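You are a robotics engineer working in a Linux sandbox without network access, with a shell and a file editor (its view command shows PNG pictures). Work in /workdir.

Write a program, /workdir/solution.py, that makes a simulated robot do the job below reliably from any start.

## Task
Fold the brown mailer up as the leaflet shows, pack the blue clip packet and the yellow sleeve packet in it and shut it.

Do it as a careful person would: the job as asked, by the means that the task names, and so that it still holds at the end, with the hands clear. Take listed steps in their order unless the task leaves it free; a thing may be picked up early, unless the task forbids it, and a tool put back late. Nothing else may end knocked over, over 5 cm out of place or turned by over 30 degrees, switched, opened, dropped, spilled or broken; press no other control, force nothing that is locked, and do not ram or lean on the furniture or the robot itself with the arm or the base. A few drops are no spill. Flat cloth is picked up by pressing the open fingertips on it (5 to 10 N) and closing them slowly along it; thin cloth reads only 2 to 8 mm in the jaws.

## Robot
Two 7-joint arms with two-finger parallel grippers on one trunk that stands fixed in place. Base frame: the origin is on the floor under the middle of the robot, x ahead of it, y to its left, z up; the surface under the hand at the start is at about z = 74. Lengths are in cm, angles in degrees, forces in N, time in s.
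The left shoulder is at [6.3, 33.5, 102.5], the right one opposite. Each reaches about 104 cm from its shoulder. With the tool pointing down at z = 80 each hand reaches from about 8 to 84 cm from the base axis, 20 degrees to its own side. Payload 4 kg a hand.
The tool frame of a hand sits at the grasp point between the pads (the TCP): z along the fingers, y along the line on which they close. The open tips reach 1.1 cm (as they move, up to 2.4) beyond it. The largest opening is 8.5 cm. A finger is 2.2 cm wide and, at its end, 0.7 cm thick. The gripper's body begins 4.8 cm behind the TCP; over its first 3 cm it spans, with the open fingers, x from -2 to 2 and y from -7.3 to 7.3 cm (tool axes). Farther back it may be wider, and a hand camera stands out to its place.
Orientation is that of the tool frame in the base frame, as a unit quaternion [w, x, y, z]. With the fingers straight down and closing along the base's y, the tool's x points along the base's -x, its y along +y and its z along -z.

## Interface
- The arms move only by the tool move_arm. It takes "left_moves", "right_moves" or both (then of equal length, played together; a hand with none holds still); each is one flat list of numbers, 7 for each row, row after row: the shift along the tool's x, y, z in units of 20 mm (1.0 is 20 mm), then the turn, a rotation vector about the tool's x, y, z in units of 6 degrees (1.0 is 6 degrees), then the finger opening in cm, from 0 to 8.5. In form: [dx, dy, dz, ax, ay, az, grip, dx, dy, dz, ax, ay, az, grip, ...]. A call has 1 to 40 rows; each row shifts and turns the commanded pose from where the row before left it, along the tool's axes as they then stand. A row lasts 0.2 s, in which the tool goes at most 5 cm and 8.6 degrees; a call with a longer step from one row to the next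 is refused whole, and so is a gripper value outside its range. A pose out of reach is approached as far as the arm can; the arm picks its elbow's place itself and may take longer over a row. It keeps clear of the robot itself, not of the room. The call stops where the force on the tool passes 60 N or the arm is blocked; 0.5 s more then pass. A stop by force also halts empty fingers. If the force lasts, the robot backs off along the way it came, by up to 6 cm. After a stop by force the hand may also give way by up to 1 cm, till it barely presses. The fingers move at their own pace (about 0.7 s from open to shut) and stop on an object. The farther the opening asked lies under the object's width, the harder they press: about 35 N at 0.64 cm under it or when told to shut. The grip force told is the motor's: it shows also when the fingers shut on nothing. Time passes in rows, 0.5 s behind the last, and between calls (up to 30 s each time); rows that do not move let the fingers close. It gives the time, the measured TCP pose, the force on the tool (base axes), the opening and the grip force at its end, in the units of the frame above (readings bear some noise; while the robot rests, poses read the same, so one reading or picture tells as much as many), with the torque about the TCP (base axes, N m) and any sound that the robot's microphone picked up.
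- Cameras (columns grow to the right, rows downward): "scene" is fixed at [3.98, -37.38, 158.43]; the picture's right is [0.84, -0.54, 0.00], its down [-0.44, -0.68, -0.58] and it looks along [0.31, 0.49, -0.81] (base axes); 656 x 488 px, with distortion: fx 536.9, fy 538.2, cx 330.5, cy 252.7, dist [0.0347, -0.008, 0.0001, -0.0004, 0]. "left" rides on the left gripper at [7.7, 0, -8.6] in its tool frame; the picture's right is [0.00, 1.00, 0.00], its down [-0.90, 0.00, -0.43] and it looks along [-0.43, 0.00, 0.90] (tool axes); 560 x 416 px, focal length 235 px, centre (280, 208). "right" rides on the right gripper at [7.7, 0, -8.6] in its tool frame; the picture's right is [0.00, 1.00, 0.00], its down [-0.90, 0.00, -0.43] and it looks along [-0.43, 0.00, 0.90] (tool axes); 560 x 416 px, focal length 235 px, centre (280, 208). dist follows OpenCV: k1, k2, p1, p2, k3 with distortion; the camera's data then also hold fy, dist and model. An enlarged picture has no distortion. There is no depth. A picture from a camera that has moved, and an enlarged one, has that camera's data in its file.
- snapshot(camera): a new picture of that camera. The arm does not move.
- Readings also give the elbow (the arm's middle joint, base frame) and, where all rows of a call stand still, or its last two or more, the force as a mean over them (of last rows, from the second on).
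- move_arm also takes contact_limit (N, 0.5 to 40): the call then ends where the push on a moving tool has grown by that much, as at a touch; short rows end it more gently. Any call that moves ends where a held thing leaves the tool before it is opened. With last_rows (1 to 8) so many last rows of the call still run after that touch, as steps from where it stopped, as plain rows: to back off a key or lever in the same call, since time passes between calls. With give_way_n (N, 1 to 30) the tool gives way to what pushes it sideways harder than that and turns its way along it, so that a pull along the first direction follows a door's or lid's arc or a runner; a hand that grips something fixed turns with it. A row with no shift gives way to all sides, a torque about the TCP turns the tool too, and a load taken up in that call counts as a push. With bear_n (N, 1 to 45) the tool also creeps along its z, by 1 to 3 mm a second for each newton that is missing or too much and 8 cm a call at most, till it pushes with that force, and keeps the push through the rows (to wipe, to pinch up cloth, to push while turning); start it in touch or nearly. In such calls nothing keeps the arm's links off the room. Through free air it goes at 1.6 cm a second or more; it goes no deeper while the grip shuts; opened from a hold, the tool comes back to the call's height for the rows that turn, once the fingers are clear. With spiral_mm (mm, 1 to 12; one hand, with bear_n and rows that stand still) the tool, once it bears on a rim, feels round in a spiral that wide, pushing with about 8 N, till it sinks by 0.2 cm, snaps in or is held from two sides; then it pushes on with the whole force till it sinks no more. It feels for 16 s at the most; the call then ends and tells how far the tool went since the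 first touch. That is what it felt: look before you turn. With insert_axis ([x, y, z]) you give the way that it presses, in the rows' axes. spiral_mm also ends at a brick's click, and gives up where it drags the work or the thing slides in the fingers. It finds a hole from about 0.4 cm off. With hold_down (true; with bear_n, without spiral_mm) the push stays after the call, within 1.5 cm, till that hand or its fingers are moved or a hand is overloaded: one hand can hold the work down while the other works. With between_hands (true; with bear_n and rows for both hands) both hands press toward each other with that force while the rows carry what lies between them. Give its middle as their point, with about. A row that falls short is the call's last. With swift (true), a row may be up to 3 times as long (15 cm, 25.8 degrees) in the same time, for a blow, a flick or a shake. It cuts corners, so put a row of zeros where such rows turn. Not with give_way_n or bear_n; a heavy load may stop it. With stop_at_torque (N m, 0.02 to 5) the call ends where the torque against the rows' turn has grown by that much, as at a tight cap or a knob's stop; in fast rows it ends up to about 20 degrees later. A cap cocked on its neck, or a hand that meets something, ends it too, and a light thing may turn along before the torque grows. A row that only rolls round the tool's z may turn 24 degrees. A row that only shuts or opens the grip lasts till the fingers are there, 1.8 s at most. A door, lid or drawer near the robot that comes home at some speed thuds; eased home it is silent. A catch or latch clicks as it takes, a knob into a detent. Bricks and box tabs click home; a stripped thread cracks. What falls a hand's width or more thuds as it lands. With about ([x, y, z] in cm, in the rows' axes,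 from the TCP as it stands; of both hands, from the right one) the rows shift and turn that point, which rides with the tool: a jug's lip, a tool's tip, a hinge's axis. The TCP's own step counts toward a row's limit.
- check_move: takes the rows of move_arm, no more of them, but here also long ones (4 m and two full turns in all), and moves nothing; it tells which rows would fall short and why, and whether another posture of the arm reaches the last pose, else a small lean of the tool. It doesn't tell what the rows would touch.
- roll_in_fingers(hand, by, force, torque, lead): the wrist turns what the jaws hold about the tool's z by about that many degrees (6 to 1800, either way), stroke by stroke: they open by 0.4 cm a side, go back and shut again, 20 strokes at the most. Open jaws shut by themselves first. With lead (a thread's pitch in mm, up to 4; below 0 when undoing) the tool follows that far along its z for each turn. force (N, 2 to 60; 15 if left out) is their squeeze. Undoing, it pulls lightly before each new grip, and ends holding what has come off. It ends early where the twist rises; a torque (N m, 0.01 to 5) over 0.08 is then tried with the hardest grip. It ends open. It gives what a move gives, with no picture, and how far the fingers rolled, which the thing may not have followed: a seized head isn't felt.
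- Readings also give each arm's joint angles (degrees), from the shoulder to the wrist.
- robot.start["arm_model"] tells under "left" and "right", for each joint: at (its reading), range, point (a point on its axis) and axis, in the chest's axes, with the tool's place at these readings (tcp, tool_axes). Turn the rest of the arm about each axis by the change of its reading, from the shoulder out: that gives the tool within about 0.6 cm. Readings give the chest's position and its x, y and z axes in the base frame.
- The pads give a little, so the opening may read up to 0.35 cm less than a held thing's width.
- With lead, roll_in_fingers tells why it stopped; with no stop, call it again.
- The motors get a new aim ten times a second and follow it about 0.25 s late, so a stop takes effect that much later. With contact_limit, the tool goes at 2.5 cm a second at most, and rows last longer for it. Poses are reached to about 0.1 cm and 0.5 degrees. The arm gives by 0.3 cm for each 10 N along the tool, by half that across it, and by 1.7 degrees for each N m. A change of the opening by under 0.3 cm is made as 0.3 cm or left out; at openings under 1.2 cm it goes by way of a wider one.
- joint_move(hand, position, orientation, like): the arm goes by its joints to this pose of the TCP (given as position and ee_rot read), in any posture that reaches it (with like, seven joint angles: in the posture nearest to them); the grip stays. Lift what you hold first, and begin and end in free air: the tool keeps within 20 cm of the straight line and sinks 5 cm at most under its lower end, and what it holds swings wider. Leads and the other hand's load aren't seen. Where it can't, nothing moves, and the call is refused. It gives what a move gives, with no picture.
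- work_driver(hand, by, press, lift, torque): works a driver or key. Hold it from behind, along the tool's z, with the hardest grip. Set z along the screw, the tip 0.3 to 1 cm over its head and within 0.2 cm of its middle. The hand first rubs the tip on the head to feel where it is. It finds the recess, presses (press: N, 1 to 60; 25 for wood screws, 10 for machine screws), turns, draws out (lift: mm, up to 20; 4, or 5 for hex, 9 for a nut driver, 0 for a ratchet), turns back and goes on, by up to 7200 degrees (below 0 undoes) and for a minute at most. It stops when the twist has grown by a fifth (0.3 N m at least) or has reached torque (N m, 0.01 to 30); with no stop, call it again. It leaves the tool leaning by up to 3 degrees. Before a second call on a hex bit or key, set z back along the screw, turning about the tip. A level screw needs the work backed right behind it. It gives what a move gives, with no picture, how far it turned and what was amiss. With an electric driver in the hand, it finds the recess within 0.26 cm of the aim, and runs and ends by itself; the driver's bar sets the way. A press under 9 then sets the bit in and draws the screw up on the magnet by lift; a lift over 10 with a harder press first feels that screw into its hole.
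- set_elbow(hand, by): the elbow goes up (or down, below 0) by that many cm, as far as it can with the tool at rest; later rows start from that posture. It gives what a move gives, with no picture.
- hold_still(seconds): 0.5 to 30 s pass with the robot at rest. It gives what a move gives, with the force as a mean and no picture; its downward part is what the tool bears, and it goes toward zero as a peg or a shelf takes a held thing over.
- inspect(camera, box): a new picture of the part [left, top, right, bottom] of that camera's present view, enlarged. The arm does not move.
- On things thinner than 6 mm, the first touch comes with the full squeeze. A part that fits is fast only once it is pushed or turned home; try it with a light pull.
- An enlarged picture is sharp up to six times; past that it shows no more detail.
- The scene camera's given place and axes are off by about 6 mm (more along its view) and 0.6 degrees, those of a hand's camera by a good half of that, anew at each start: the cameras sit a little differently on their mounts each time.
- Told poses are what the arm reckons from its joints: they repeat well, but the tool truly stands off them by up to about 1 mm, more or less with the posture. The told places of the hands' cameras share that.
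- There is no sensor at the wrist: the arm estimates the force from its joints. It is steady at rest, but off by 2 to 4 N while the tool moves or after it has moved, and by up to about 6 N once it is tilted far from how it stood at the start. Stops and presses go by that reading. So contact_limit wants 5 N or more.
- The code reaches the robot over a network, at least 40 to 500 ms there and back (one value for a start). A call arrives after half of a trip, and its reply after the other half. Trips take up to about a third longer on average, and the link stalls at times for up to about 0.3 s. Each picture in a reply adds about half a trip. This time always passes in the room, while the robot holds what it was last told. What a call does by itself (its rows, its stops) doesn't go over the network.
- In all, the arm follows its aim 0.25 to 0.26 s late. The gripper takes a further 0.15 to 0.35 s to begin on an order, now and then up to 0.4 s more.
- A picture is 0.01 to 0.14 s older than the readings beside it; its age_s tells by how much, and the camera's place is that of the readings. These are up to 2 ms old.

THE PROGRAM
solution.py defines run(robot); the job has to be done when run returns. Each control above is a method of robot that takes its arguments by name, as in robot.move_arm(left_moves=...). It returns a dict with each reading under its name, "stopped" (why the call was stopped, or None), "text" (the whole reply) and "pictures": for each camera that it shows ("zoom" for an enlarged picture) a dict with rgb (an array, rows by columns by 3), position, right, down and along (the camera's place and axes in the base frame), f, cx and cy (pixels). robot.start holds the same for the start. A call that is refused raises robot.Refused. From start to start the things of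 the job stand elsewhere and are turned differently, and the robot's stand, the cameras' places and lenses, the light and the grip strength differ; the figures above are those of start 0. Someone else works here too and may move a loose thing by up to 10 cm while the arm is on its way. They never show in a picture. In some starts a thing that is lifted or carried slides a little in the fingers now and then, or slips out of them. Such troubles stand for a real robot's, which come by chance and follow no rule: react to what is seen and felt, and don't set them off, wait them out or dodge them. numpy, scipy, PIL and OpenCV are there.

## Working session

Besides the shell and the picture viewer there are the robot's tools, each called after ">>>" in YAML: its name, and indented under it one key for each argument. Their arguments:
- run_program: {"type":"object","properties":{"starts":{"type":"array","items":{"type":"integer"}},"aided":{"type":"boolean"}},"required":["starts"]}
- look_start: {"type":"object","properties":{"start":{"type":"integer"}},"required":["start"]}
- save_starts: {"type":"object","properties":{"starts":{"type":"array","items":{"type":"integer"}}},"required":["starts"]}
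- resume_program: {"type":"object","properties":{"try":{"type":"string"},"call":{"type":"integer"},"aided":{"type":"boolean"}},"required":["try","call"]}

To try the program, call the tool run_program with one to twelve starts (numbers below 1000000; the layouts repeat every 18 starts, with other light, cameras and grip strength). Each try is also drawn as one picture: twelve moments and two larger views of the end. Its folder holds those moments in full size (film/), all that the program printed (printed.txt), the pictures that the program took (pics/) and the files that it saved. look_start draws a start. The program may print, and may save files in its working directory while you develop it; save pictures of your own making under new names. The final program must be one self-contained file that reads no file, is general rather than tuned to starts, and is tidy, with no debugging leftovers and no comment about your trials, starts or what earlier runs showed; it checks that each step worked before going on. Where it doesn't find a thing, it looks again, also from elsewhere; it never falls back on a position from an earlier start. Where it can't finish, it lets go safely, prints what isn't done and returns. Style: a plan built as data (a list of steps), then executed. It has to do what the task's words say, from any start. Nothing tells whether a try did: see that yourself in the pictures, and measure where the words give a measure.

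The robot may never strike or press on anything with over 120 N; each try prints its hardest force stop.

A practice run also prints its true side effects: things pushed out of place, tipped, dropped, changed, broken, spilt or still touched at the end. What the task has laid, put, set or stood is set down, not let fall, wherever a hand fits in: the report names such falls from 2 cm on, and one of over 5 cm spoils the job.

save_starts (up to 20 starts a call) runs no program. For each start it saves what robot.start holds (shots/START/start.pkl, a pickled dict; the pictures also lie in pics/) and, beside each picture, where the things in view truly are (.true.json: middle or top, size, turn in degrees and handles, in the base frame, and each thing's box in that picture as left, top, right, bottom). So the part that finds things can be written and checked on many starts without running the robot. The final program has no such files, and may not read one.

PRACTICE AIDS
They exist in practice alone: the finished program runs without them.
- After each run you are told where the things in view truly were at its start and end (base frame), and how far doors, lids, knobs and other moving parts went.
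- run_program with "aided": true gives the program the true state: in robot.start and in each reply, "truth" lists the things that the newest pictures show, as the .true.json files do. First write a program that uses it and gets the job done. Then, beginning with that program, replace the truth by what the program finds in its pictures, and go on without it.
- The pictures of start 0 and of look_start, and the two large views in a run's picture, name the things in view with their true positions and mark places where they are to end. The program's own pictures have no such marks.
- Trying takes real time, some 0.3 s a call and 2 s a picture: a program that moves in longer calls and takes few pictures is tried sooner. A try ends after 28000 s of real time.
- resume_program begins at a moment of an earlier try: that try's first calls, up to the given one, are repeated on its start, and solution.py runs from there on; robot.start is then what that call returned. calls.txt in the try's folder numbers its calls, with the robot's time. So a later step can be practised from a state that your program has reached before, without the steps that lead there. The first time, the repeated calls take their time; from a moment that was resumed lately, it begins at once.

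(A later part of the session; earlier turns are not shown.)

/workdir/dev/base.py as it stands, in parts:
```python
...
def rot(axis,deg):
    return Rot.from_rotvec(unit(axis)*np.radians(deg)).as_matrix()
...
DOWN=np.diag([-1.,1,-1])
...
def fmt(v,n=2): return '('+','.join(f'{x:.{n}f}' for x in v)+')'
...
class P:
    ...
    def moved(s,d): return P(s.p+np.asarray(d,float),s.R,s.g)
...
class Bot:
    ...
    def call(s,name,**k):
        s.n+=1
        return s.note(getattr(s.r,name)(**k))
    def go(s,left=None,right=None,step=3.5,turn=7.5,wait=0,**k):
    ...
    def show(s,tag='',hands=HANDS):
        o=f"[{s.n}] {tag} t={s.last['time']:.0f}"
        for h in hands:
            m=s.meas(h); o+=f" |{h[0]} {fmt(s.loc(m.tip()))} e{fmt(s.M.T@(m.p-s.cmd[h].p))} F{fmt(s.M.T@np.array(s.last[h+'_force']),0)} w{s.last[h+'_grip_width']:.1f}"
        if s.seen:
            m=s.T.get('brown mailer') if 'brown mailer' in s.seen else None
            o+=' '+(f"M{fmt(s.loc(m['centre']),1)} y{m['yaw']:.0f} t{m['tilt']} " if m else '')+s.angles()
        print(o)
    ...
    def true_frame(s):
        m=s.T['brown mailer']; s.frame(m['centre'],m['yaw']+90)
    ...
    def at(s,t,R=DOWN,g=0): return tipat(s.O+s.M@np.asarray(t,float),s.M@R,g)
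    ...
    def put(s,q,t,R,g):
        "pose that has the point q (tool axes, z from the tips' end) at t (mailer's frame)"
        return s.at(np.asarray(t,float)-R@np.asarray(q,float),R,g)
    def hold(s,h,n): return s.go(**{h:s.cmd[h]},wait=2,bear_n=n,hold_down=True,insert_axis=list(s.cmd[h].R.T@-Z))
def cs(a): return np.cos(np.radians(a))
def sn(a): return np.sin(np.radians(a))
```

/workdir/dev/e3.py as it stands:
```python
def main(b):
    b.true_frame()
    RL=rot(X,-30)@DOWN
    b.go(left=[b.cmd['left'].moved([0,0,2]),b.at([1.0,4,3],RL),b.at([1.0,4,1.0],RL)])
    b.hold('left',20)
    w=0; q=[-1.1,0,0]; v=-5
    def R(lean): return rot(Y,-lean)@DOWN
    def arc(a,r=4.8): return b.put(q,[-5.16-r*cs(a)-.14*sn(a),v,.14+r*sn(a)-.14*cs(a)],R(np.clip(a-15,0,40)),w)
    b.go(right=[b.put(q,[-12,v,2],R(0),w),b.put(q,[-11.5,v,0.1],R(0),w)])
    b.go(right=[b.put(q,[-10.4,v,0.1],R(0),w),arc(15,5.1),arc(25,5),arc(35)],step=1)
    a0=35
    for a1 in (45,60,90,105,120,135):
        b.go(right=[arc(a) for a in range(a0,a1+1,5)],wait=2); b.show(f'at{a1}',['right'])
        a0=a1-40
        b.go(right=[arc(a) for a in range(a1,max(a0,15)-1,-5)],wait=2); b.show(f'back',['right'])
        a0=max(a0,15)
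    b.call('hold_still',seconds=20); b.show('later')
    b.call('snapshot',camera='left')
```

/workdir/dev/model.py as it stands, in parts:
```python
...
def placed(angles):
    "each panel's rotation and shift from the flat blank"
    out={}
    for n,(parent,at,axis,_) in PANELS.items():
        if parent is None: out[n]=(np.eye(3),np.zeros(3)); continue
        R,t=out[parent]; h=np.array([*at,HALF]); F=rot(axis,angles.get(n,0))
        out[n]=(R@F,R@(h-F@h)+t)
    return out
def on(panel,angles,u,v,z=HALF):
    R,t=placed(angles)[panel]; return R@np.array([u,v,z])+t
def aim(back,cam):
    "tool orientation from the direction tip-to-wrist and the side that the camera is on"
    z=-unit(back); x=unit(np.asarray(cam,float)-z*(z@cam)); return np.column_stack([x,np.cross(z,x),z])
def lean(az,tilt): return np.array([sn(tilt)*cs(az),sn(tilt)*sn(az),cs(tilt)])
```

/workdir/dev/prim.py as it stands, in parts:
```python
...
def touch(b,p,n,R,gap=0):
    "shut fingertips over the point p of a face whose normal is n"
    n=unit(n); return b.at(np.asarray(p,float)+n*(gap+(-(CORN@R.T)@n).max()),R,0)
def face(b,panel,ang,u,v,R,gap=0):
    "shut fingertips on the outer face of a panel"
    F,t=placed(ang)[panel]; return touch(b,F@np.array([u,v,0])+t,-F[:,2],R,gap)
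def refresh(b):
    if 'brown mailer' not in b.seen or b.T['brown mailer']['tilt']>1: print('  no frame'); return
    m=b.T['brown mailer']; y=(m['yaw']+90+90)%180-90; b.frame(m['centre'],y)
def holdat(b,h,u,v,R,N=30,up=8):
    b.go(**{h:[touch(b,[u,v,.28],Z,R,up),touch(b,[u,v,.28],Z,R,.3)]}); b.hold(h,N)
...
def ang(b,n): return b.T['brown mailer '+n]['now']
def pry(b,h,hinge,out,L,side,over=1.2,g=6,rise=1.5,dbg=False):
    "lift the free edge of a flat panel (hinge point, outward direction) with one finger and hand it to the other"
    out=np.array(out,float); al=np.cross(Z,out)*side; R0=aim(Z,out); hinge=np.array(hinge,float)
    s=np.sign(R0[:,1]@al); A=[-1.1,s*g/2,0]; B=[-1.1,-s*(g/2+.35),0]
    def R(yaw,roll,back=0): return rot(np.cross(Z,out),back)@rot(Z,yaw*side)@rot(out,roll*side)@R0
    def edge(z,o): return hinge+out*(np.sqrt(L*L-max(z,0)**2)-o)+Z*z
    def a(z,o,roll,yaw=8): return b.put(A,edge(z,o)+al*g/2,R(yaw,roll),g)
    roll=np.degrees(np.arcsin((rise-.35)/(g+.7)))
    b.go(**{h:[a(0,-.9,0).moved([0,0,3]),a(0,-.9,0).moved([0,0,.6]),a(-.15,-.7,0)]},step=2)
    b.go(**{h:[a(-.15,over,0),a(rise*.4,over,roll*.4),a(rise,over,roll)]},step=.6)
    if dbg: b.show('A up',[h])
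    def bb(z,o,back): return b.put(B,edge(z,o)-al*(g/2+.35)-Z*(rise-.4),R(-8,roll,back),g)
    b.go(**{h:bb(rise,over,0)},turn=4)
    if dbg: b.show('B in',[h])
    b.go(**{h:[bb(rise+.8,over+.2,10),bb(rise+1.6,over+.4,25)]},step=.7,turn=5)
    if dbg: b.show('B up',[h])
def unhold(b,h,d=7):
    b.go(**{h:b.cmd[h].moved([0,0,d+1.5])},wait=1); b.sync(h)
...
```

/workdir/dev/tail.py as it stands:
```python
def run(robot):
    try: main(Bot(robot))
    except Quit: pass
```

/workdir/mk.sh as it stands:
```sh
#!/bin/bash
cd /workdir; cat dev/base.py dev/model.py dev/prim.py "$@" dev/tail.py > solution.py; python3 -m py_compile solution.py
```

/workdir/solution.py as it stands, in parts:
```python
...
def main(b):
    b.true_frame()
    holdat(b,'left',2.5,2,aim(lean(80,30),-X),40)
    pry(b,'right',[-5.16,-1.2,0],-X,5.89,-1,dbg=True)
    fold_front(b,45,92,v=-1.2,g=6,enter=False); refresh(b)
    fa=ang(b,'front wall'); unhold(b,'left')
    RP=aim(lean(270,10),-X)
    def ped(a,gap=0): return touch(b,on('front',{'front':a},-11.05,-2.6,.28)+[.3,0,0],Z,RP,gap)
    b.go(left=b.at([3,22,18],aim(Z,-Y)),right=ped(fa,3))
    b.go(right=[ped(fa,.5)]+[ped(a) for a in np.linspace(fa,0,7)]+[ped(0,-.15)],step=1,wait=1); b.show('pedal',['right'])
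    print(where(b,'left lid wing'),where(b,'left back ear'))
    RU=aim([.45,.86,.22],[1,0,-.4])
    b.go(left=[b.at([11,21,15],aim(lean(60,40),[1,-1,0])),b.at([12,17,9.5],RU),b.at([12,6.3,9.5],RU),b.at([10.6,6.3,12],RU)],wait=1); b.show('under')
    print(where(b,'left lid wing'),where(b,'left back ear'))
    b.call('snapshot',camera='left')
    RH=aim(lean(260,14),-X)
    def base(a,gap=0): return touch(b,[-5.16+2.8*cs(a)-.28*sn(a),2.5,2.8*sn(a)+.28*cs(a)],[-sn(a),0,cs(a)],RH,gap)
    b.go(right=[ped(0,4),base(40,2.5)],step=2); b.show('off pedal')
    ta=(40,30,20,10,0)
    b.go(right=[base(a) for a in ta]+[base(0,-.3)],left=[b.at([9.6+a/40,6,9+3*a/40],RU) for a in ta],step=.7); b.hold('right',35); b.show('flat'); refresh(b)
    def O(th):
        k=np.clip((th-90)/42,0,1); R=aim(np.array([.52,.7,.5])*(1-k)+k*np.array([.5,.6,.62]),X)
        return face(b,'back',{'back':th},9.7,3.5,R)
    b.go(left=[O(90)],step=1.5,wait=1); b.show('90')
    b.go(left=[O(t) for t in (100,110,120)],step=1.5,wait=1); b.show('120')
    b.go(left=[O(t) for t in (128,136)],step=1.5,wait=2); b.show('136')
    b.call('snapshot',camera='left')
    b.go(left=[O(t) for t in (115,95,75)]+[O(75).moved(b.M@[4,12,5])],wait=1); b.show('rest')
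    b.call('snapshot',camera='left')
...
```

```bash
cd /workdir && cut -c1-150 runs/015_start10/printed.txt
```

```text
[5] at45 t=31 |r (-9.67,-5.00,2.89) e(-0.05,0.00,0.01) F(-4,-1,-1) w0.0 M(0.3,0.0,0.1) y-88 t0 FW=43
[6] back t=33 |r (-11.16,-5.03,1.37) e(-0.23,-0.03,0.12) F(-6,-2,3) w0.0 M(0.4,0.0,0.1) y-88 t0 FW=23
[7] at60 t=36 |r (-8.63,-4.98,3.51) e(-0.10,0.01,-0.01) F(-5,0,-2) w0.0 M(0.4,0.0,0.1) y-88 t0 FW=53
[8] back t=39 |r (-10.80,-5.03,1.60) e(0.00,-0.04,0.04) F(-3,-0,2) w0.0 M(0.4,0.0,0.1) y-88 t0 FW=28
[9] at90 t=43 |r (-6.28,-4.94,4.38) e(-0.13,0.05,0.15) F(-4,1,1) w0.0 M(0.4,0.0,0.1) y-88 t0 FW=81
[10] back t=46 |r (-9.30,-4.97,3.15) e(-0.04,0.01,0.06) F(-1,1,1) w0.0 M(0.4,0.0,0.1) y-88 t0 FW=46
[11] at105 t=50 |r (-4.96,-4.92,4.30) e(-0.06,0.07,0.20) F(-5,2,2) w0.0 M(0.4,0.0,0.1) y-88 t0 FW=96
[12] back t=53 |r (-8.15,-5.04,3.72) e(0.02,-0.04,0.01) F(0,1,0) w0.0 M(0.4,0.0,0.1) y-88 t0 FW=58
[13] at120 t=56 |r (-3.80,-4.99,3.79) e(-0.07,0.00,0.14) F(-3,2,3) w0.0 M(0.4,0.0,0.1) y-88 t0 FW=111
[14] back t=59 |r (-6.98,-4.97,4.16) e(-0.00,0.03,0.03) F(0,0,1) w0.0 M(0.4,0.0,0.1) y-88 t0 FW=73
[15] at135 t=63 |r (-2.71,-4.94,3.09) e(0.00,0.05,0.16) F(-2,3,5) w0.0 M(0.4,0.0,0.1) y-88 t0 FW=128
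[16] back t=66 |r (-5.85,-4.97,4.26) e(-0.11,0.01,0.04) F(-0,0,1) w0.0 M(0.4,0.0,0.1) y-88 t0 FW=86
[17] later t=87 |l (0.78,4.00,0.36) e(0.18,-0.07,0.01) F(3,-1,19) w0.0 |r (-5.83,-4.99,4.26) e(-0.09,-0.01,0.04) F(-0,0,1) w0.0 M(0.4,0.0,0.1) y-88 t0
```

```bash
cd /workdir && cat > dev/e6.py <<'E'
def main(b):
    b.true_frame()
    holdat(b,'left',3.6,3,aim(lean(70,35),-X),40)
    pry(b,'right',[-5.16,-1.2,0],-X,5.89,-1)
    q=[-1.1,0,0]
    def arc(a,g,v=-1.2,r=4.7): return b.put(q,[-5.16-r*cs(a)-.14*sn(a),v,.14+r*sn(a)-.14*cs(a)],rot(Y,-np.clip(a-15,0,40))@DOWN,g)
    b.go(right=[arc(a,6) for a in (45,55,65,75)]); b.go(right=[arc(50,6),arc(25,6).moved([-1.5,0,0])]); refresh(b)
    def O(a): return face(b,'front',{'front':a},-9.7,-2.5,aim(lean(190,np.interp(a,[90,170],[40,15])),-X))
    fw=lambda: round(ang(b,'front wall'),1)
    def F(): return fmt(b.M.T@np.array(b.last['right_force']),1)
    for a1,dwell in ((110,0),(130,0),(130,0),(130,15),(150,0),(165,0),(178,0)):
        a0=fw()-12
        b.go(right=O(a0)); b.go(right=[O(a) for a in list(np.arange(a0,a1,10))+[a1]],wait=2); o=f'max {fw()} F{F()}'
        if dwell: b.call('hold_still',seconds=dwell); o+=f' dwelt {fw()} F{F()}'
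        b.go(right=[O(a) for a in np.arange(a1,a1*.6-25,-10)],step=1); o+=f' rest {fw()}'
        b.call('hold_still',seconds=5); print(o,'later',fw()); refresh(b)
    # push it back outward from inside and let go
    def I(a): return touch(b,on('front',{'front':a},-10.2,-2.5,.28),placed({'front':a})['front'][0][:,2],aim(lean(-60,15),-X))
    b.go(right=[b.cmd['right'].moved([0,0,6]),I(120).moved([0,0,5]),I(120)])
    for a1 in (75,60,45):
        b.go(right=[I(a) for a in np.arange(110,a1-1,-5)],wait=2); o=f'min {fw()} F{F()}'
        b.go(right=[I(a) for a in np.arange(a1,111,5)],wait=2); print(o,'rest',fw(),F())
E
./mk.sh dev/e6.py
```

```text
(no output)
```

>>> run_program:
  starts: [10]
  aided: true

```text
start 10: the program ran to its end; ended at 148 s after 44 calls; force stops 0; side effects: mailer is still touched; picture: runs/020_start10/film.png
truly, at the start (base frame, cm): brown mailer middle [39.0, 18.6, 74.1], turned -91.0 degrees; blue clip packet middle [45.9, -17.6, 76.2], turned -109.0 degrees; brown mailer inside top [39.4, 18.6, 74.3], turned -91.0 degrees; yellow sleeve packet middle [37.4, -14.7, 76.2], turned -109.0 degrees; brown mailer left lid wing middle [55.2, 28.3, 74.1], turned to 0.0 degrees (shut 90.0, open 0.0); brown mailer left back ear middle [47.1, 29.3, 74.1], turned to 0.0 degrees (shut 90.0, open 0.0); spares work board middle [40.7, -15.8, 74.7], turned -109.0 degrees; brown mailer left wall top middle [39.2, 33.7, 74.1], turned to -0.0 degrees (shut 90.0, open 0.0); brown mailer left inner wall middle [39.3, 36.9, 74.1], turned to -0.0 degrees (shut 90.0, open 0.0); brown mailer left outer wall middle [39.2, 30.4, 74.1], turned to -0.0 degrees (shut 90.0, open 0.0); brown mailer lid middle [55.1, 18.4, 74.1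], turned to -0.0 degrees (shut 90.0, open 0.0); brown mailer back wall middle [47.2, 18.5, 74.1], turned to -0.0 degrees (shut 90.0, open 0.0); brown mailer tuck flap middle [62.7, 18.3, 74.1], turned to -0.0 degrees (shut 90.0, open 0.0); brown mailer left front ear middle [31.2, 29.5, 74.1], turned to -0.0 degrees (shut 90.0, open 0.0); brown mailer right inner wall middle [38.8, 0.4, 74.1], turned to -0.0 degrees (shut 90.0, open 0.0); brown mailer right wall top middle [38.8, 3.6, 74.1], turned to -0.0 degrees (shut 90.0, open 0.0)
truly, at the end (base frame, cm): brown mailer middle [39.9, 18.1, 74.1], turned -86.0 degrees; blue clip packet middle [45.9, -17.6, 76.2], turned -109.0 degrees; brown mailer inside top [40.3, 18.2, 74.3], turned -86.0 degrees; brown mailer front wall middle [33.8, 17.7, 76.9], turned to 72.0 degrees (shut 90.0, open 0.0); brown mailer back wall middle [48.0, 18.7, 74.2], turned to 0.6 degrees (shut 90.0, open 0.0); brown mailer left back ear middle [47.1, 29.4, 74.2], turned to 0.3 degrees (shut 90.0, open 0.0); brown mailer left outer wall middle [39.1, 29.9, 74.2], turned to 1.2 degrees (shut 90.0, open 0.0); brown mailer right front ear middle [33.9, 7.1, 76.6], turned to -19.6 degrees (shut 90.0, open 0.0); brown mailer right outer wall middle [40.7, 6.4, 74.2], turned to 0.7 degrees (shut 90.0, open 0.0); brown mailer left wall top middle [38.9, 33.2, 74.3], turned to -0.0 degrees (shut 90.0, open 0.0); brown mailer left front ear middle [32.5, 28.3, 76.6], turned to -19.4 degrees (shut 90.0, open 0.0); brown mailer lid middle [55.9, 19.2, 74.2], turned to -0.1 degrees (shut 90.0, open 0.0); brown mailer left lid wing middle [55.3, 29.0, 74.2], turned to 0.0 degrees (shut 90.0, open 0.0); brown mailer right wall top middle [40.9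, 3.1, 74.2], turned to -0.1 degrees (shut 90.0, open 0.0); brown mailer right back ear middle [48.5, 7.9, 74.2], turned to 0.1 degrees (shut 90.0, open 0.0); brown mailer left inner wall middle [38.7, 36.4, 74.3], turned to -0.0 degrees (shut 90.0, open 0.0)
truly, parts that move: brown mailer left lid wing turns from 90 (shut) to 0 (open) degrees: 0 at the start, 0 to 0 on the way, 0 at the end; brown mailer left back ear turns from 90 (shut) to 0 (open) degrees: 0 at the start, 0 to 0.3 on the way, 0.3 at the end; brown mailer left wall top turns from 90 (shut) to 0 (open) degrees: -0 at the start, -0 to -0 on the way, -0 at the end; brown mailer left inner wall turns from 90 (shut) to 0 (open) degrees: -0 at the start, -0 to -0 on the way, -0 at the end; brown mailer left outer wall turns from 90 (shut) to 0 (open) degrees: -0 at the start, -0 to 1.6 on the way, 1.2 at the end; brown mailer lid turns from 90 (shut) to 0 (open) degrees: -0 at the start, -0.2 to -0 on the way, -0.1 at the end; brown mailer back wall turns from 90 (shut) to 0 (open) degrees: -0 at the start, -0 to 4.6 on the way, 0.6 at the end; brown mailer tuck flap turns from 90 (shut) to 0 (open) degrees: -0 at the start, -0 to -0 on the way, -0 at the end
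max 103.9 F(-3.0,0.5,-0.4) rest 52.9 later 52.9
max 128.4 F(-1.9,0.9,2.6) rest 66.6 later 66.6
max 128.3 F(-2.9,2.3,2.3) rest 70.4 later 70.4
max 128.0 F(-2.9,1.2,2.1) dwelt 128.1 F(-2.2,1.2,2.3) rest 75.7 later 75.7
max 143.4 F(-8.2,-1.4,8.4) rest 80.5 later 80.5
max 155.1 F(-9.3,-5.8,13.3) rest 86.6 later 86.6
max 161.4 F(-10.0,-5.9,20.1) rest 91.7 later 91.7
min 75.1 F(4.3,-0.5,1.5) rest 79.8 (-0.1,0.0,0.1)
min 59.3 F(5.8,-1.1,8.1) rest 79.1 (0.0,0.6,1.2)
min 45.4 F(2.3,0.8,1.1) rest 72.0 (-0.7,0.0,0.8)
```

```bash
cd /workdir && python3 - <<'E'
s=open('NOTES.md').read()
s=s.replace("Physics: crease rest ~ 0.8*max-16 (132 deg -> 90), no creep.","Physics: crease rest (from above) 32->10 66->31 83->41 104->53 128->67, with 15 s dwell 76 (~0.55*max+6), friction band +-6 deg; ears bind on outer walls beyond 135 (143:12N,155:16N). All mu ~0.38.")
s=s.replace(" Edge poke lifts a flat panel only if the finger pitches forward WITH the panel (push ~11 N, overlap .9 cm, tip z=-.2); vertical finger slips at 12 deg."," pry() in dev/prim.py (finger A lifts to 12 deg by friction, hands over to finger B) lifts the flat front wall reliably. After hold_down: lift, then re-sync cmd (offset 1.6 cm).")
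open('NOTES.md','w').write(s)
E
cat > dev/e4.py <<'E'
def front_first(b):
    holdat(b,'left',2.8,2,aim(lean(80,30),-X),40)
    pry(b,'right',[-5.16,-1.2,0],-X,5.89,-1)
    q=[-1.1,0,0]
    def arc(a,g,v=-1.2,r=4.7): return b.put(q,[-5.16-r*cs(a)-.14*sn(a),v,.14+r*sn(a)-.14*cs(a)],rot(Y,-np.clip(a-15,0,40))@DOWN,g)
    b.go(right=[arc(a,6) for a in (45,55,65,75,85,95,105,118)],wait=2); b.show('front max',['right'])
    b.go(right=[arc(a,6) for a in (100,80,60,45)]+[arc(45,6).moved(b.M@[-2,0,0]),arc(45,3).moved(b.M@[-2,0,6])],step=1.5); refresh(b); b.show('front',['right'])
    unhold(b,'left')
def back_wall(b):
    fa=ang(b,'front wall')
    RP=aim(lean(270,10),-X)
    def ped(a,gap=0): return touch(b,on('front',{'front':a},-11.05,-2.6,.28)+[.3,0,0],Z,RP,gap)
    b.go(left=b.at([3,22,18],aim(Z,-Y)),right=ped(fa,3))
    b.go(right=[ped(fa,.5)]+[ped(a) for a in np.linspace(fa,0,7)]+[ped(0,-.15)],step=1,wait=1); b.show('pedal',['right'])
    RU=aim([.45,.86,.22],[1,0,-.4])
    b.go(left=[b.at([11,21,15],aim(lean(60,40),[1,-1,0])),b.at([12,17,9.5],RU),b.at([12,6.3,9.5],RU),b.at([10.3,6.3,11.8],RU)],wait=1); b.show('under')
    b.call('snapshot',camera='left')
    RH=aim(lean(215,25),-X)
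    def base(a,gap=0): return touch(b,[-5.16+2.8*cs(a)-.28*sn(a),2.5,2.8*sn(a)+.28*cs(a)],[-sn(a),0,cs(a)],RH,gap)
    b.go(right=[ped(20,1),ped(45,1),ped(60,2),base(40,0).moved([0,0,5])],step=2); b.show('off pedal')
    ta=(40,30,20,10,0)
    b.go(right=[base(40,.5)]+[base(a) for a in ta]+[base(0,-.3)],left=[b.cmd['left']]+[b.at([9.3+a/40,6,9+2.8*a/40],RU) for a in ta],step=.9); b.hold('right',35); b.show('flat'); refresh(b)
    def O(th):
        k=np.clip((th-90)/52,0,1); R=aim(np.array([.52,.7,.5])*(1-k)+k*np.array([.48,.55,.68]),X)
        return face(b,'back',{'back':th},9.5,3.5,R)
    b.go(left=[O(90)],step=1.5,wait=1); b.show('90')
    b.go(left=[O(t) for t in (100,110,120)],step=1.5,wait=1); b.show('120')
    b.go(left=[O(t) for t in (130,140,150)],step=1.5,wait=2); b.show('150')
    b.call('snapshot',camera='right'); b.call('hold_still',seconds=10)
    b.go(left=[O(t) for t in (135,115,95,75)]+[O(75).moved(b.M@[4,12,3])],wait=1,step=1.5); b.show('rest')
    b.call('snapshot',camera='left')
E
cat > dev/m.py <<'E'
def main(b):
    b.true_frame(); front_first(b); back_wall(b)
E
./mk.sh dev/e4.py dev/m.py
```

```text
(no output)
```

>>> run_program:
  starts: [10]
  aided: true

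```text
start 10: the program ran to its end; ended at 67 s after 23 calls; force stops 1, the hardest at 60 N; side effects: mailer is still touched; picture: runs/021_start10/film.png
truly, at the start (base frame, cm): brown mailer middle [39.0, 18.6, 74.1], turned -91.0 degrees; blue clip packet middle [45.9, -17.6, 76.2], turned -109.0 degrees; brown mailer inside top [39.4, 18.6, 74.3], turned -91.0 degrees; yellow sleeve packet middle [37.4, -14.7, 76.2], turned -109.0 degrees; brown mailer left lid wing middle [55.2, 28.3, 74.1], turned to 0.0 degrees (shut 90.0, open 0.0); brown mailer left back ear middle [47.1, 29.3, 74.1], turned to 0.0 degrees (shut 90.0, open 0.0); spares work board middle [40.7, -15.8, 74.7], turned -109.0 degrees; brown mailer left wall top middle [39.2, 33.7, 74.1], turned to -0.0 degrees (shut 90.0, open 0.0); brown mailer left inner wall middle [39.3, 36.9, 74.1], turned to -0.0 degrees (shut 90.0, open 0.0); brown mailer left outer wall middle [39.2, 30.4, 74.1], turned to -0.0 degrees (shut 90.0, open 0.0); brown mailer lid middle [55.1, 18.4, 74.1], turned to -0.0 degrees (shut 90.0, open 0.0); brown mailer back wall middle [47.2, 18.5, 74.1], turned to -0.0 degrees (shut 90.0, open 0.0); brown mailer tuck flap middle [62.7, 18.3, 74.1], turned to -0.0 degrees (shut 90.0, open 0.0); brown mailer left front ear middle [31.2, 29.5, 74.1], turned to -0.0 degrees (shut 90.0, open 0.0); brown mailer right inner wall middle [38.8, 0.4, 74.1], turned to -0.0 degrees (shut 90.0, open 0.0); brown mailer right wall top middle [38.8, 3.6, 74.1], turned to -0.0 degrees (shut 90.0, open 0.0)
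truly, at the end (base frame, cm): brown mailer middle [39.2, 16.1, 74.1], turned -98.0 degrees; blue clip packet middle [45.9, -17.6, 76.2], turned -109.0 degrees; brown mailer inside top [39.5, 16.0, 74.3], turned -98.0 degrees; yellow sleeve packet middle [37.4, -14.7, 76.2], turned -109.0 degrees; brown mailer front wall middle [32.0, 17.0, 76.2], turned to 43.7 degrees (shut 90.0, open 0.0); brown mailer left front ear middle [33.5, 27.7, 76.1], turned to 0.0 degrees (shut 90.0, open 0.0); brown mailer left outer wall middle [40.7, 27.8, 74.2], turned to 0.3 degrees (shut 90.0, open 0.0); brown mailer back wall middle [45.4, 15.2, 76.9], turned to 67.9 degrees (shut 90.0, open 0.0); brown mailer left lid wing middle [50.8, 24.4, 83.6], turned to 1.1 degrees (shut 90.0, open 0.0); brown mailer left back ear middle [46.7, 25.9, 76.8], turned to 0.7 degrees (shut 90.0, open 0.0); brown mailer left wall top middle [41.2, 31.0, 74.2], turned to 0.6 degrees (shut 90.0, open 0.0); brown mailer left inner wall middle [41.6, 34.2, 74.2], turned to -0.1 degrees (shut 90.0, open 0.0); brown mailer right front ear middle [30.6, 6.4, 76.1], turned to 0.1 degrees (shut 90.0, open 0.0); brown mailer lid middle [49.5, 14.7, 83.5], turned to -16.1 degrees (shut 90.0, open 0.0); brown mailer right outer wall middle [37.6, 4.4, 74.2], turned to 0.1 degrees (shut 90.0, open 0.0); brown mailer right back ear middle [43.9, 4.6, 76.7], turned to -0.8 degrees (shut 90.0, open 0.0)
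truly, parts that move: brown mailer left lid wing turns from 90 (shut) to 0 (open) degrees: 0 at the start, -13.8 to 8.1 on the way, 1.1 at the end; brown mailer left back ear turns from 90 (shut) to 0 (open) degrees: 0 at the start, -0.6 to 13.2 on the way, 0.7 at the end; brown mailer left wall top turns from 90 (shut) to 0 (open) degrees: -0 at the start, -0.1 to 4.4 on the way, 0.6 at the end; brown mailer left inner wall turns from 90 (shut) to 0 (open) degrees: -0 at the start, -0.1 to -0 on the way, -0.1 at the end; brown mailer left outer wall turns from 90 (shut) to 0 (open) degrees: -0 at the start, -3.4 to 3.5 on the way, 0.3 at the end; brown mailer lid turns from 90 (shut) to 0 (open) degrees: -0 at the start, -22.1 to 2 on the way, -16.1 at the end; brown mailer back wall turns from 90 (shut) to 0 (open) degrees: -0 at the start, -0.1 to 130.2 on the way, 67.9 at the end; brown mailer tuck flap turns from 90 (shut) to 0 (open) degrees: -0 at the start, -0.1 to -0 on the way, -0.1 at the end
[7] front max t=20 |r (-3.92,-1.04,3.90) e(-0.03,0.15,0.26) F(-3,1,4) w5.9 M(0.5,-0.2,0.1) y-89 t0 FW=111 LOW=1
[8] front t=24 |r (-12.12,-0.60,8.84) e(-0.05,-0.01,0.03) F(-0,1,0) w3.0 M(0.0,0.0,0.1) y-89 t0 FW=56 LOW=1
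[11] pedal t=32 |r (-10.67,-2.62,0.38) e(0.07,-0.02,0.13) F(-0,-1,5) w0.0 M(-0.6,0.0,2.9) y-89 t32 FW=32 LOW=0
[12] under t=38 |l (10.40,6.27,11.69) e(0.11,-0.03,-0.12) F(1,-3,3) w0.0 |r (-10.71,-2.59,0.38) e(0.04,0.01,0.13) F(-1,0,5) w0.0 M(-1.1,-1.5,3.8) y-98 t44 FW=44 LLW=1
[14] off pedal t=41 |l (10.39,6.26,11.67) e(0.10,-0.04,-0.14) F(1,-3,3) w0.0 |r (-3.54,2.58,7.38) e(-0.00,0.09,-0.03) F(0,1,0) w0.0 M(-1.5,-1.6,3.7) y-96 t42 FW=44 LLW=1
[16] flat t=45 |l (9.35,6.05,8.75) e(0.06,0.04,-0.25) F(3,-1,-4) w0.0 |r (-2.35,2.74,1.08) e(0.00,0.00,0.00) F(-7,-9,32) w0.0 M(-0.2,-1.8,1.9) y-97 t21 BW=39 FW=44 LBE=5 LLW=8 LOW=4 lid=2 ROW=4
  no frame
[17] 90 t=48 |l (7.00,4.53,5.74) e(0.77,1.03,1.26) F(10,17,24) w0.0 |r (-2.42,2.67,0.63) e(-0.05,-0.07,-0.44) F(-7,-11,34) w0.0 M(-0.8,-2.4,0.1) y-105 t0 BW=90 FW=44 LBE=10 LLW=1 LOW=1
[18] 120 t=49 |l (5.02,4.92,5.52) e(1.14,1.42,1.11) F(14,21,24) w0.0 |r (-2.43,2.64,0.80) e(-0.05,-0.10,-0.27) F(-8,-12,36) w0.0 M(-0.8,-2.5,0.3) y-105 t1 BW=112 FW=44 LBE=13 LLW=-14 LOW=-3 LWT=4 ROW=1
  STOP 19 stopped in row 4 (right hand): the force on the tool passed its limit at 60 N (the reading
[19] 150 t=51 |l (3.52,4.89,4.50) e(0.00,0.00,0.00) F(1,-3,4) w0.0 |r (-2.42,2.59,0.73) e(-0.07,-0.14,-0.35) F(-1,-1,3) w0.0 M(-0.2,-2.3,0.1) y-98 t0 BW=130 FW=44 LBE=-1 LLW=1 LOW=1 LWT=1 lid=-22
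  NOTE 22 stops so far: 1, the hardest at 60 N
[22] rest t=66 |l (11.46,15.49,6.75) e(-0.07,-0.01,-0.23) F(1,-3,1) w0.0 |r (-2.47,2.69,0.74) e(-0.11,-0.05,-0.34) F(-1,1,2) w0.0 M(-0.3,-2.3,0.1) y-98 t0 BW=68 FW=44 LBE=1 LLW=1 LWT=1 lid=-16 RBE=-1
```

```bash
cd /workdir && python3 - <<'E'
s=open('dev/prim.py').read()
s=s.replace("def pry(b,h,hinge,out,L,side,over=1.2,g=6,rise=1.5,dbg=False):","def pry(b,h,hinge,out,L,side,over=1.2,g=6,rise=1.5,dbg=False,cam=1,tail=True):")
s=s.replace("R0=aim(Z,out);","R0=aim(Z,out*cam);").replace("A=[-1.1,s*g/2,0]; B=[-1.1,","A=[-1.1*cam,s*g/2,0]; B=[-1.1*cam,")
s=s.replace("    b.go(**{h:[bb(rise+.8","    if not tail: return\n    b.go(**{h:[bb(rise+.8")
open('dev/prim.py','w').write(s)
E
cat > dev/e7.py <<'E'
def drag(b,h,d,turn,N=10,R=DOWN):
    p=b.at([0,0,.28],R,8.5); b.go(**{h:[p.moved([0,0,8]),p.moved([0,0,.4])]})
    b.go(**{h:b.cmd[h]},wait=2,bear_n=N); p=b.cmd[h]
    q=P(p.p+[d[0],d[1],0],rot(Z,turn)@p.R,p.g)
    b.go(**{h:q},step=1,turn=3,bear_n=N); b.show('dragged',[h]); unhold(b,h); b.show('up',[h]); refresh(b)
def page(b):
    holdat(b,'right',-2.3,2.5,aim(lean(215,25),-X),35)
    pry(b,'left',[21.02,1.2,0],X,5.23,-1,over=1.0,dbg=True,cam=-1,tail=False)
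    def arc(a,r=19.3,g=6,R=DOWN): return b.at([5.16+r*cs(a)+1.1,1.2,r*sn(a)-.6],R,g)
    for a,r in ((8,19.8),(15,19.5),(25,19.2),(40,19),(55,18.5),(70,18)):
        b.go(left=arc(a,r),step=2); b.show(f'page{a}',['left'])
    b.call('snapshot',camera='right')
    b.go(left=[arc(72,18,0,aim(lean(60,15),-Y)),arc(75,16,0,aim(lean(50,35),X))]); b.show('rolled',['left']); refresh(b)
    def O(th):
        k=np.clip((th-90)/52,0,1); R=aim(np.array([.52,.6,.6])*(1-k)+k*np.array([.48,.55,.68]),X)
        return face(b,'back',{'back':th},9.5,2.5,R)
    b.go(left=[face(b,'back',{'back':80},14,2.5,aim([.55,.6,.58],X)),O(90)],step=2,wait=1); b.show('90')
    b.go(left=[O(t) for t in (100,110,120)],step=1.5,wait=1); b.show('120')
    b.go(left=[O(t) for t in (130,140,148)],step=1.5,wait=2); b.show('148')
    b.call('snapshot',camera='right'); b.call('hold_still',seconds=10)
    b.go(left=[O(t) for t in (135,115,95,75)]+[O(75).moved(b.M@[6,8,3])],wait=1,step=1.5); b.show('rest')
    b.call('snapshot',camera='left')
E
cat > dev/m.py <<'E'
def main(b):
    b.true_frame(); drag(b,'right',[-5,3],12); page(b)
E
./mk.sh dev/e7.py dev/m.py
```

```text
(no output)
```

>>> run_program:
  starts: [10]
  aided: true

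```text
start 10: the program ran to its end; ended at 55 s after 24 calls; force stops 0; side effects: mailer is still touched; picture: runs/022_start10/film.png
truly, at the start (base frame, cm): brown mailer middle [39.0, 18.6, 74.1], turned -91.0 degrees; blue clip packet middle [45.9, -17.6, 76.2], turned -109.0 degrees; brown mailer inside top [39.4, 18.6, 74.3], turned -91.0 degrees; yellow sleeve packet middle [37.4, -14.7, 76.2], turned -109.0 degrees; brown mailer left lid wing middle [55.2, 28.3, 74.1], turned to 0.0 degrees (shut 90.0, open 0.0); brown mailer left back ear middle [47.1, 29.3, 74.1], turned to 0.0 degrees (shut 90.0, open 0.0); spares work board middle [40.7, -15.8, 74.7], turned -109.0 degrees; brown mailer left wall top middle [39.2, 33.7, 74.1], turned to -0.0 degrees (shut 90.0, open 0.0); brown mailer left inner wall middle [39.3, 36.9, 74.1], turned to -0.0 degrees (shut 90.0, open 0.0); brown mailer left outer wall middle [39.2, 30.4, 74.1], turned to -0.0 degrees (shut 90.0, open 0.0); brown mailer lid middle [55.1, 18.4, 74.1], turned to -0.0 degrees (shut 90.0, open 0.0); brown mailer back wall middle [47.2, 18.5, 74.1], turned to -0.0 degrees (shut 90.0, open 0.0); brown mailer tuck flap middle [62.7, 18.3, 74.1], turned to -0.0 degrees (shut 90.0, open 0.0); brown mailer left front ear middle [31.2, 29.5, 74.1], turned to -0.0 degrees (shut 90.0, open 0.0); brown mailer right inner wall middle [38.8, 0.4, 74.1], turned to -0.0 degrees (shut 90.0, open 0.0); brown mailer right wall top middle [38.8, 3.6, 74.1], turned to -0.0 degrees (shut 90.0, open 0.0)
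truly, at the end (base frame, cm): brown mailer middle [35.6, 21.1, 74.1], turned -89.0 degrees; blue clip packet middle [45.9, -17.6, 76.2], turned -109.0 degrees; brown mailer inside top [36.0, 21.1, 74.3], turned -89.0 degrees; yellow sleeve packet middle [37.4, -14.7, 76.2], turned -109.0 degrees; brown mailer left lid wing middle [50.7, 31.2, 76.9], turned to 0.2 degrees (shut 90.0, open 0.0); brown mailer front wall middle [27.6, 20.9, 74.2], turned to 0.3 degrees (shut 90.0, open 0.0); brown mailer left front ear middle [27.5, 31.7, 74.2], turned to 0.0 degrees (shut 90.0, open 0.0); brown mailer left outer wall middle [35.4, 32.9, 74.2], turned to 0.1 degrees (shut 90.0, open 0.0); brown mailer left back ear middle [43.4, 32.0, 74.2], turned to 0.0 degrees (shut 90.0, open 0.0); brown mailer back wall middle [43.8, 21.2, 74.2], turned to 0.9 degrees (shut 90.0, open 0.0); brown mailer lid middle [50.9, 21.4, 76.9], turned to 31.6 degrees (shut 90.0, open 0.0); brown mailer right front ear middle [27.9, 10.2, 74.2], turned to 0.0 degrees (shut 90.0, open 0.0); brown mailer tuck flap middle [57.2, 21.5, 81.0], turned to 0.9 degrees (shut 90.0, open 0.0); brown mailer left wall top middle [35.3, 36.1, 74.2], turned to -0.0 degrees (shut 90.0, open 0.0); brown mailer right outer wall middle [35.9, 9.3, 74.2], turned to 0.5 degrees (shut 90.0, open 0.0); brown mailer right back ear middle [43.8, 10.5, 74.2], turned to 0.0 degrees (shut 90.0, open 0.0)
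truly, parts that move: brown mailer left lid wing turns from 90 (shut) to 0 (open) degrees: 0 at the start, 0 to 0.2 on the way, 0.2 at the end; brown mailer left back ear turns from 90 (shut) to 0 (open) degrees: 0 at the start, 0 to 0 on the way, 0 at the end; brown mailer left wall top turns from 90 (shut) to 0 (open) degrees: -0 at the start, -0 to -0 on the way, -0 at the end; brown mailer left inner wall turns from 90 (shut) to 0 (open) degrees: -0 at the start, -0 to -0 on the way, -0 at the end; brown mailer left outer wall turns from 90 (shut) to 0 (open) degrees: -0 at the start, -0 to 0.1 on the way, 0.1 at the end; brown mailer lid turns from 90 (shut) to 0 (open) degrees: -0 at the start, -0 to 69.3 on the way, 31.6 at the end; brown mailer back wall turns from 90 (shut) to 0 (open) degrees: -0 at the start, -0 to 16.3 on the way, 0.9 at the end; brown mailer tuck flap turns from 90 (shut) to 0 (open) degrees: -0 at the start, -0 to 11.9 on the way, 0.9 at the end
[3] dragged t=7 |r (-4.50,2.99,0.27) e(0.00,0.00,0.00) F(5,-2,11) w8.6 M(-3.0,1.7,0.1) y-88 t0 
[4] up t=9 |r (-4.97,2.87,8.04) e(0.00,0.00,0.00) F(-1,-0,1) w8.5 M(-3.0,1.7,0.1) y-88 t0 
[8] A up t=19 |l (27.22,0.95,1.30) e(0.65,-0.02,0.32) F(15,-5,1) w6.0 M(-0.4,0.5,0.1) y-89 t0 BW=1 lid=5 ROW=1 TF=2
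[9] B in t=20 |l (27.32,1.51,1.34) e(0.72,0.07,0.38) F(16,-3,1) w5.9 M(-0.4,0.5,0.1) y-89 t0 BW=1 lid=5 ROW=1 TF=2
[10] page8 t=21 |l (26.55,1.42,2.51) e(0.66,0.23,0.36) F(15,1,3) w6.0 M(-0.5,0.5,0.1) y-89 t0 BW=1 lid=10 ROW=1 TF=6
[11] page15 t=22 |l (25.76,1.44,4.81) e(0.63,0.23,0.37) F(14,1,5) w6.0 M(-0.5,0.6,0.1) y-89 t0 BW=1 lid=17 ROW=1 TF=12
[12] page25 t=24 |l (23.95,1.40,7.81) e(0.27,0.19,0.29) F(8,0,6) w6.0 M(-0.5,0.6,0.1) y-89 t0 lid=33 ROW=1 TF=12
[13] page40 t=25 |l (20.76,1.20,11.64) e(-0.06,-0.00,0.05) F(4,-1,1) w5.9 M(-0.5,0.6,0.1) y-89 t0 BW=10 lid=42 ROW=1 TF=7
[14] page55 t=26 |l (16.84,1.09,14.64) e(-0.03,-0.11,0.10) F(2,-2,0) w5.9 M(-0.5,0.6,0.1) y-89 t0 BW=16 lid=52 ROW=1 TF=6
[15] page70 t=28 |l (12.37,1.13,16.42) e(-0.05,-0.07,0.12) F(1,-3,1) w5.9 M(-0.5,0.6,0.1) y-89 t0 BW=16 lid=69 ROW=1 TF=6
[17] rolled t=34 |l (10.35,1.12,14.96) e(-0.05,-0.08,0.10) F(0,-3,0) w0.0 M(-0.4,0.6,0.1) y-89 t0 BW=1 lid=33 ROW=1 TF=1
[18] 90 t=36 |l (6.15,2.45,4.57) e(-0.07,-0.06,0.09) F(-0,-4,1) w0.0 |r (-2.17,2.52,0.63) e(-0.29,0.52,-0.04) F(-6,-6,34) w0.0 M(0.0,0.0,0.1) y-89 t0 BW=1 lid=33 ROW=1 TF=1
[19] 120 t=38 |l (3.80,2.49,4.54) e(-0.05,-0.01,0.15) F(0,-4,1) w0.0 |r (-2.17,2.52,0.63) e(-0.29,0.52,-0.04) F(-6,-6,34) w0.0 M(0.0,0.0,0.1) y-89 t0 BW=1 lid=33 ROW=1
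[20] 148 t=40 |l (1.80,2.44,3.13) e(-0.03,-0.07,0.12) F(-0,-4,2) w0.0 |r (-2.16,2.53,0.63) e(-0.28,0.52,-0.04) F(-6,-6,34) w0.0 M(0.0,0.0,0.1) y-89 t0 BW=1 lid=33 ROW=1
[23] rest t=55 |l (13.49,10.52,7.10) e(-0.03,0.02,0.10) F(0,-3,2) w0.0 |r (-2.11,2.56,0.64) e(-0.23,0.55,-0.03) F(-5,-5,33) w0.0 M(0.0,0.1,0.1) y-89 t0 BW=1 lid=32 ROW=0 TF=1
```

```bash
cd /workdir; ls; ls dev runs
```

```text
__pycache__
dev
mk.sh
pics
runs
shots
solution.py
start0
tmp
dev:
base.py
e1.py
e2.py
e3.py
e4.py
e5.py
e6.py
e7.py
m.py
model.py
mont.py
off.py
prim.py
rect.py
tail.py

runs:
002_start8
003_start8
004_start10
005_start1
006_start11
007_start11
008_start11
009_start11
010_start10
011_start10
012_start10
013_start10
014_start10
015_start10
016_start10
017_start10
018_start10
019_start10
020_start10
021_start10
022_start10
Physics: crease rest (from above) 32->10 66->31 83->41 104->53 128->67, with 15 s dwell 76 (~0.55*max+6), friction band +-6 deg; ears bind on outer walls beyond 135 (143:12N,155:16N). All mu ~0.38. Front wall moment ~0.25 Nm. Table mu~0.3.
 pry() in dev/prim.py (finger A lifts to 12 deg by friction, hands over to finger B) lifts the flat front wall reliably. After hold_down: lift, then re-sync cmd (offset 1.6 cm).
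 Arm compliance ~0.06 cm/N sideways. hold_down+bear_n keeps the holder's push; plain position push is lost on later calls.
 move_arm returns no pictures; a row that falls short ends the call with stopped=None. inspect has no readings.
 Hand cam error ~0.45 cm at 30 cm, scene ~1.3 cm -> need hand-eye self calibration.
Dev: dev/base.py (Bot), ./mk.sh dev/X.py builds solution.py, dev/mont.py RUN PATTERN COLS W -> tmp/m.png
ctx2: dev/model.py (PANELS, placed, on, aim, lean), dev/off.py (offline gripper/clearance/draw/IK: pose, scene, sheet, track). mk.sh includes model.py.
```

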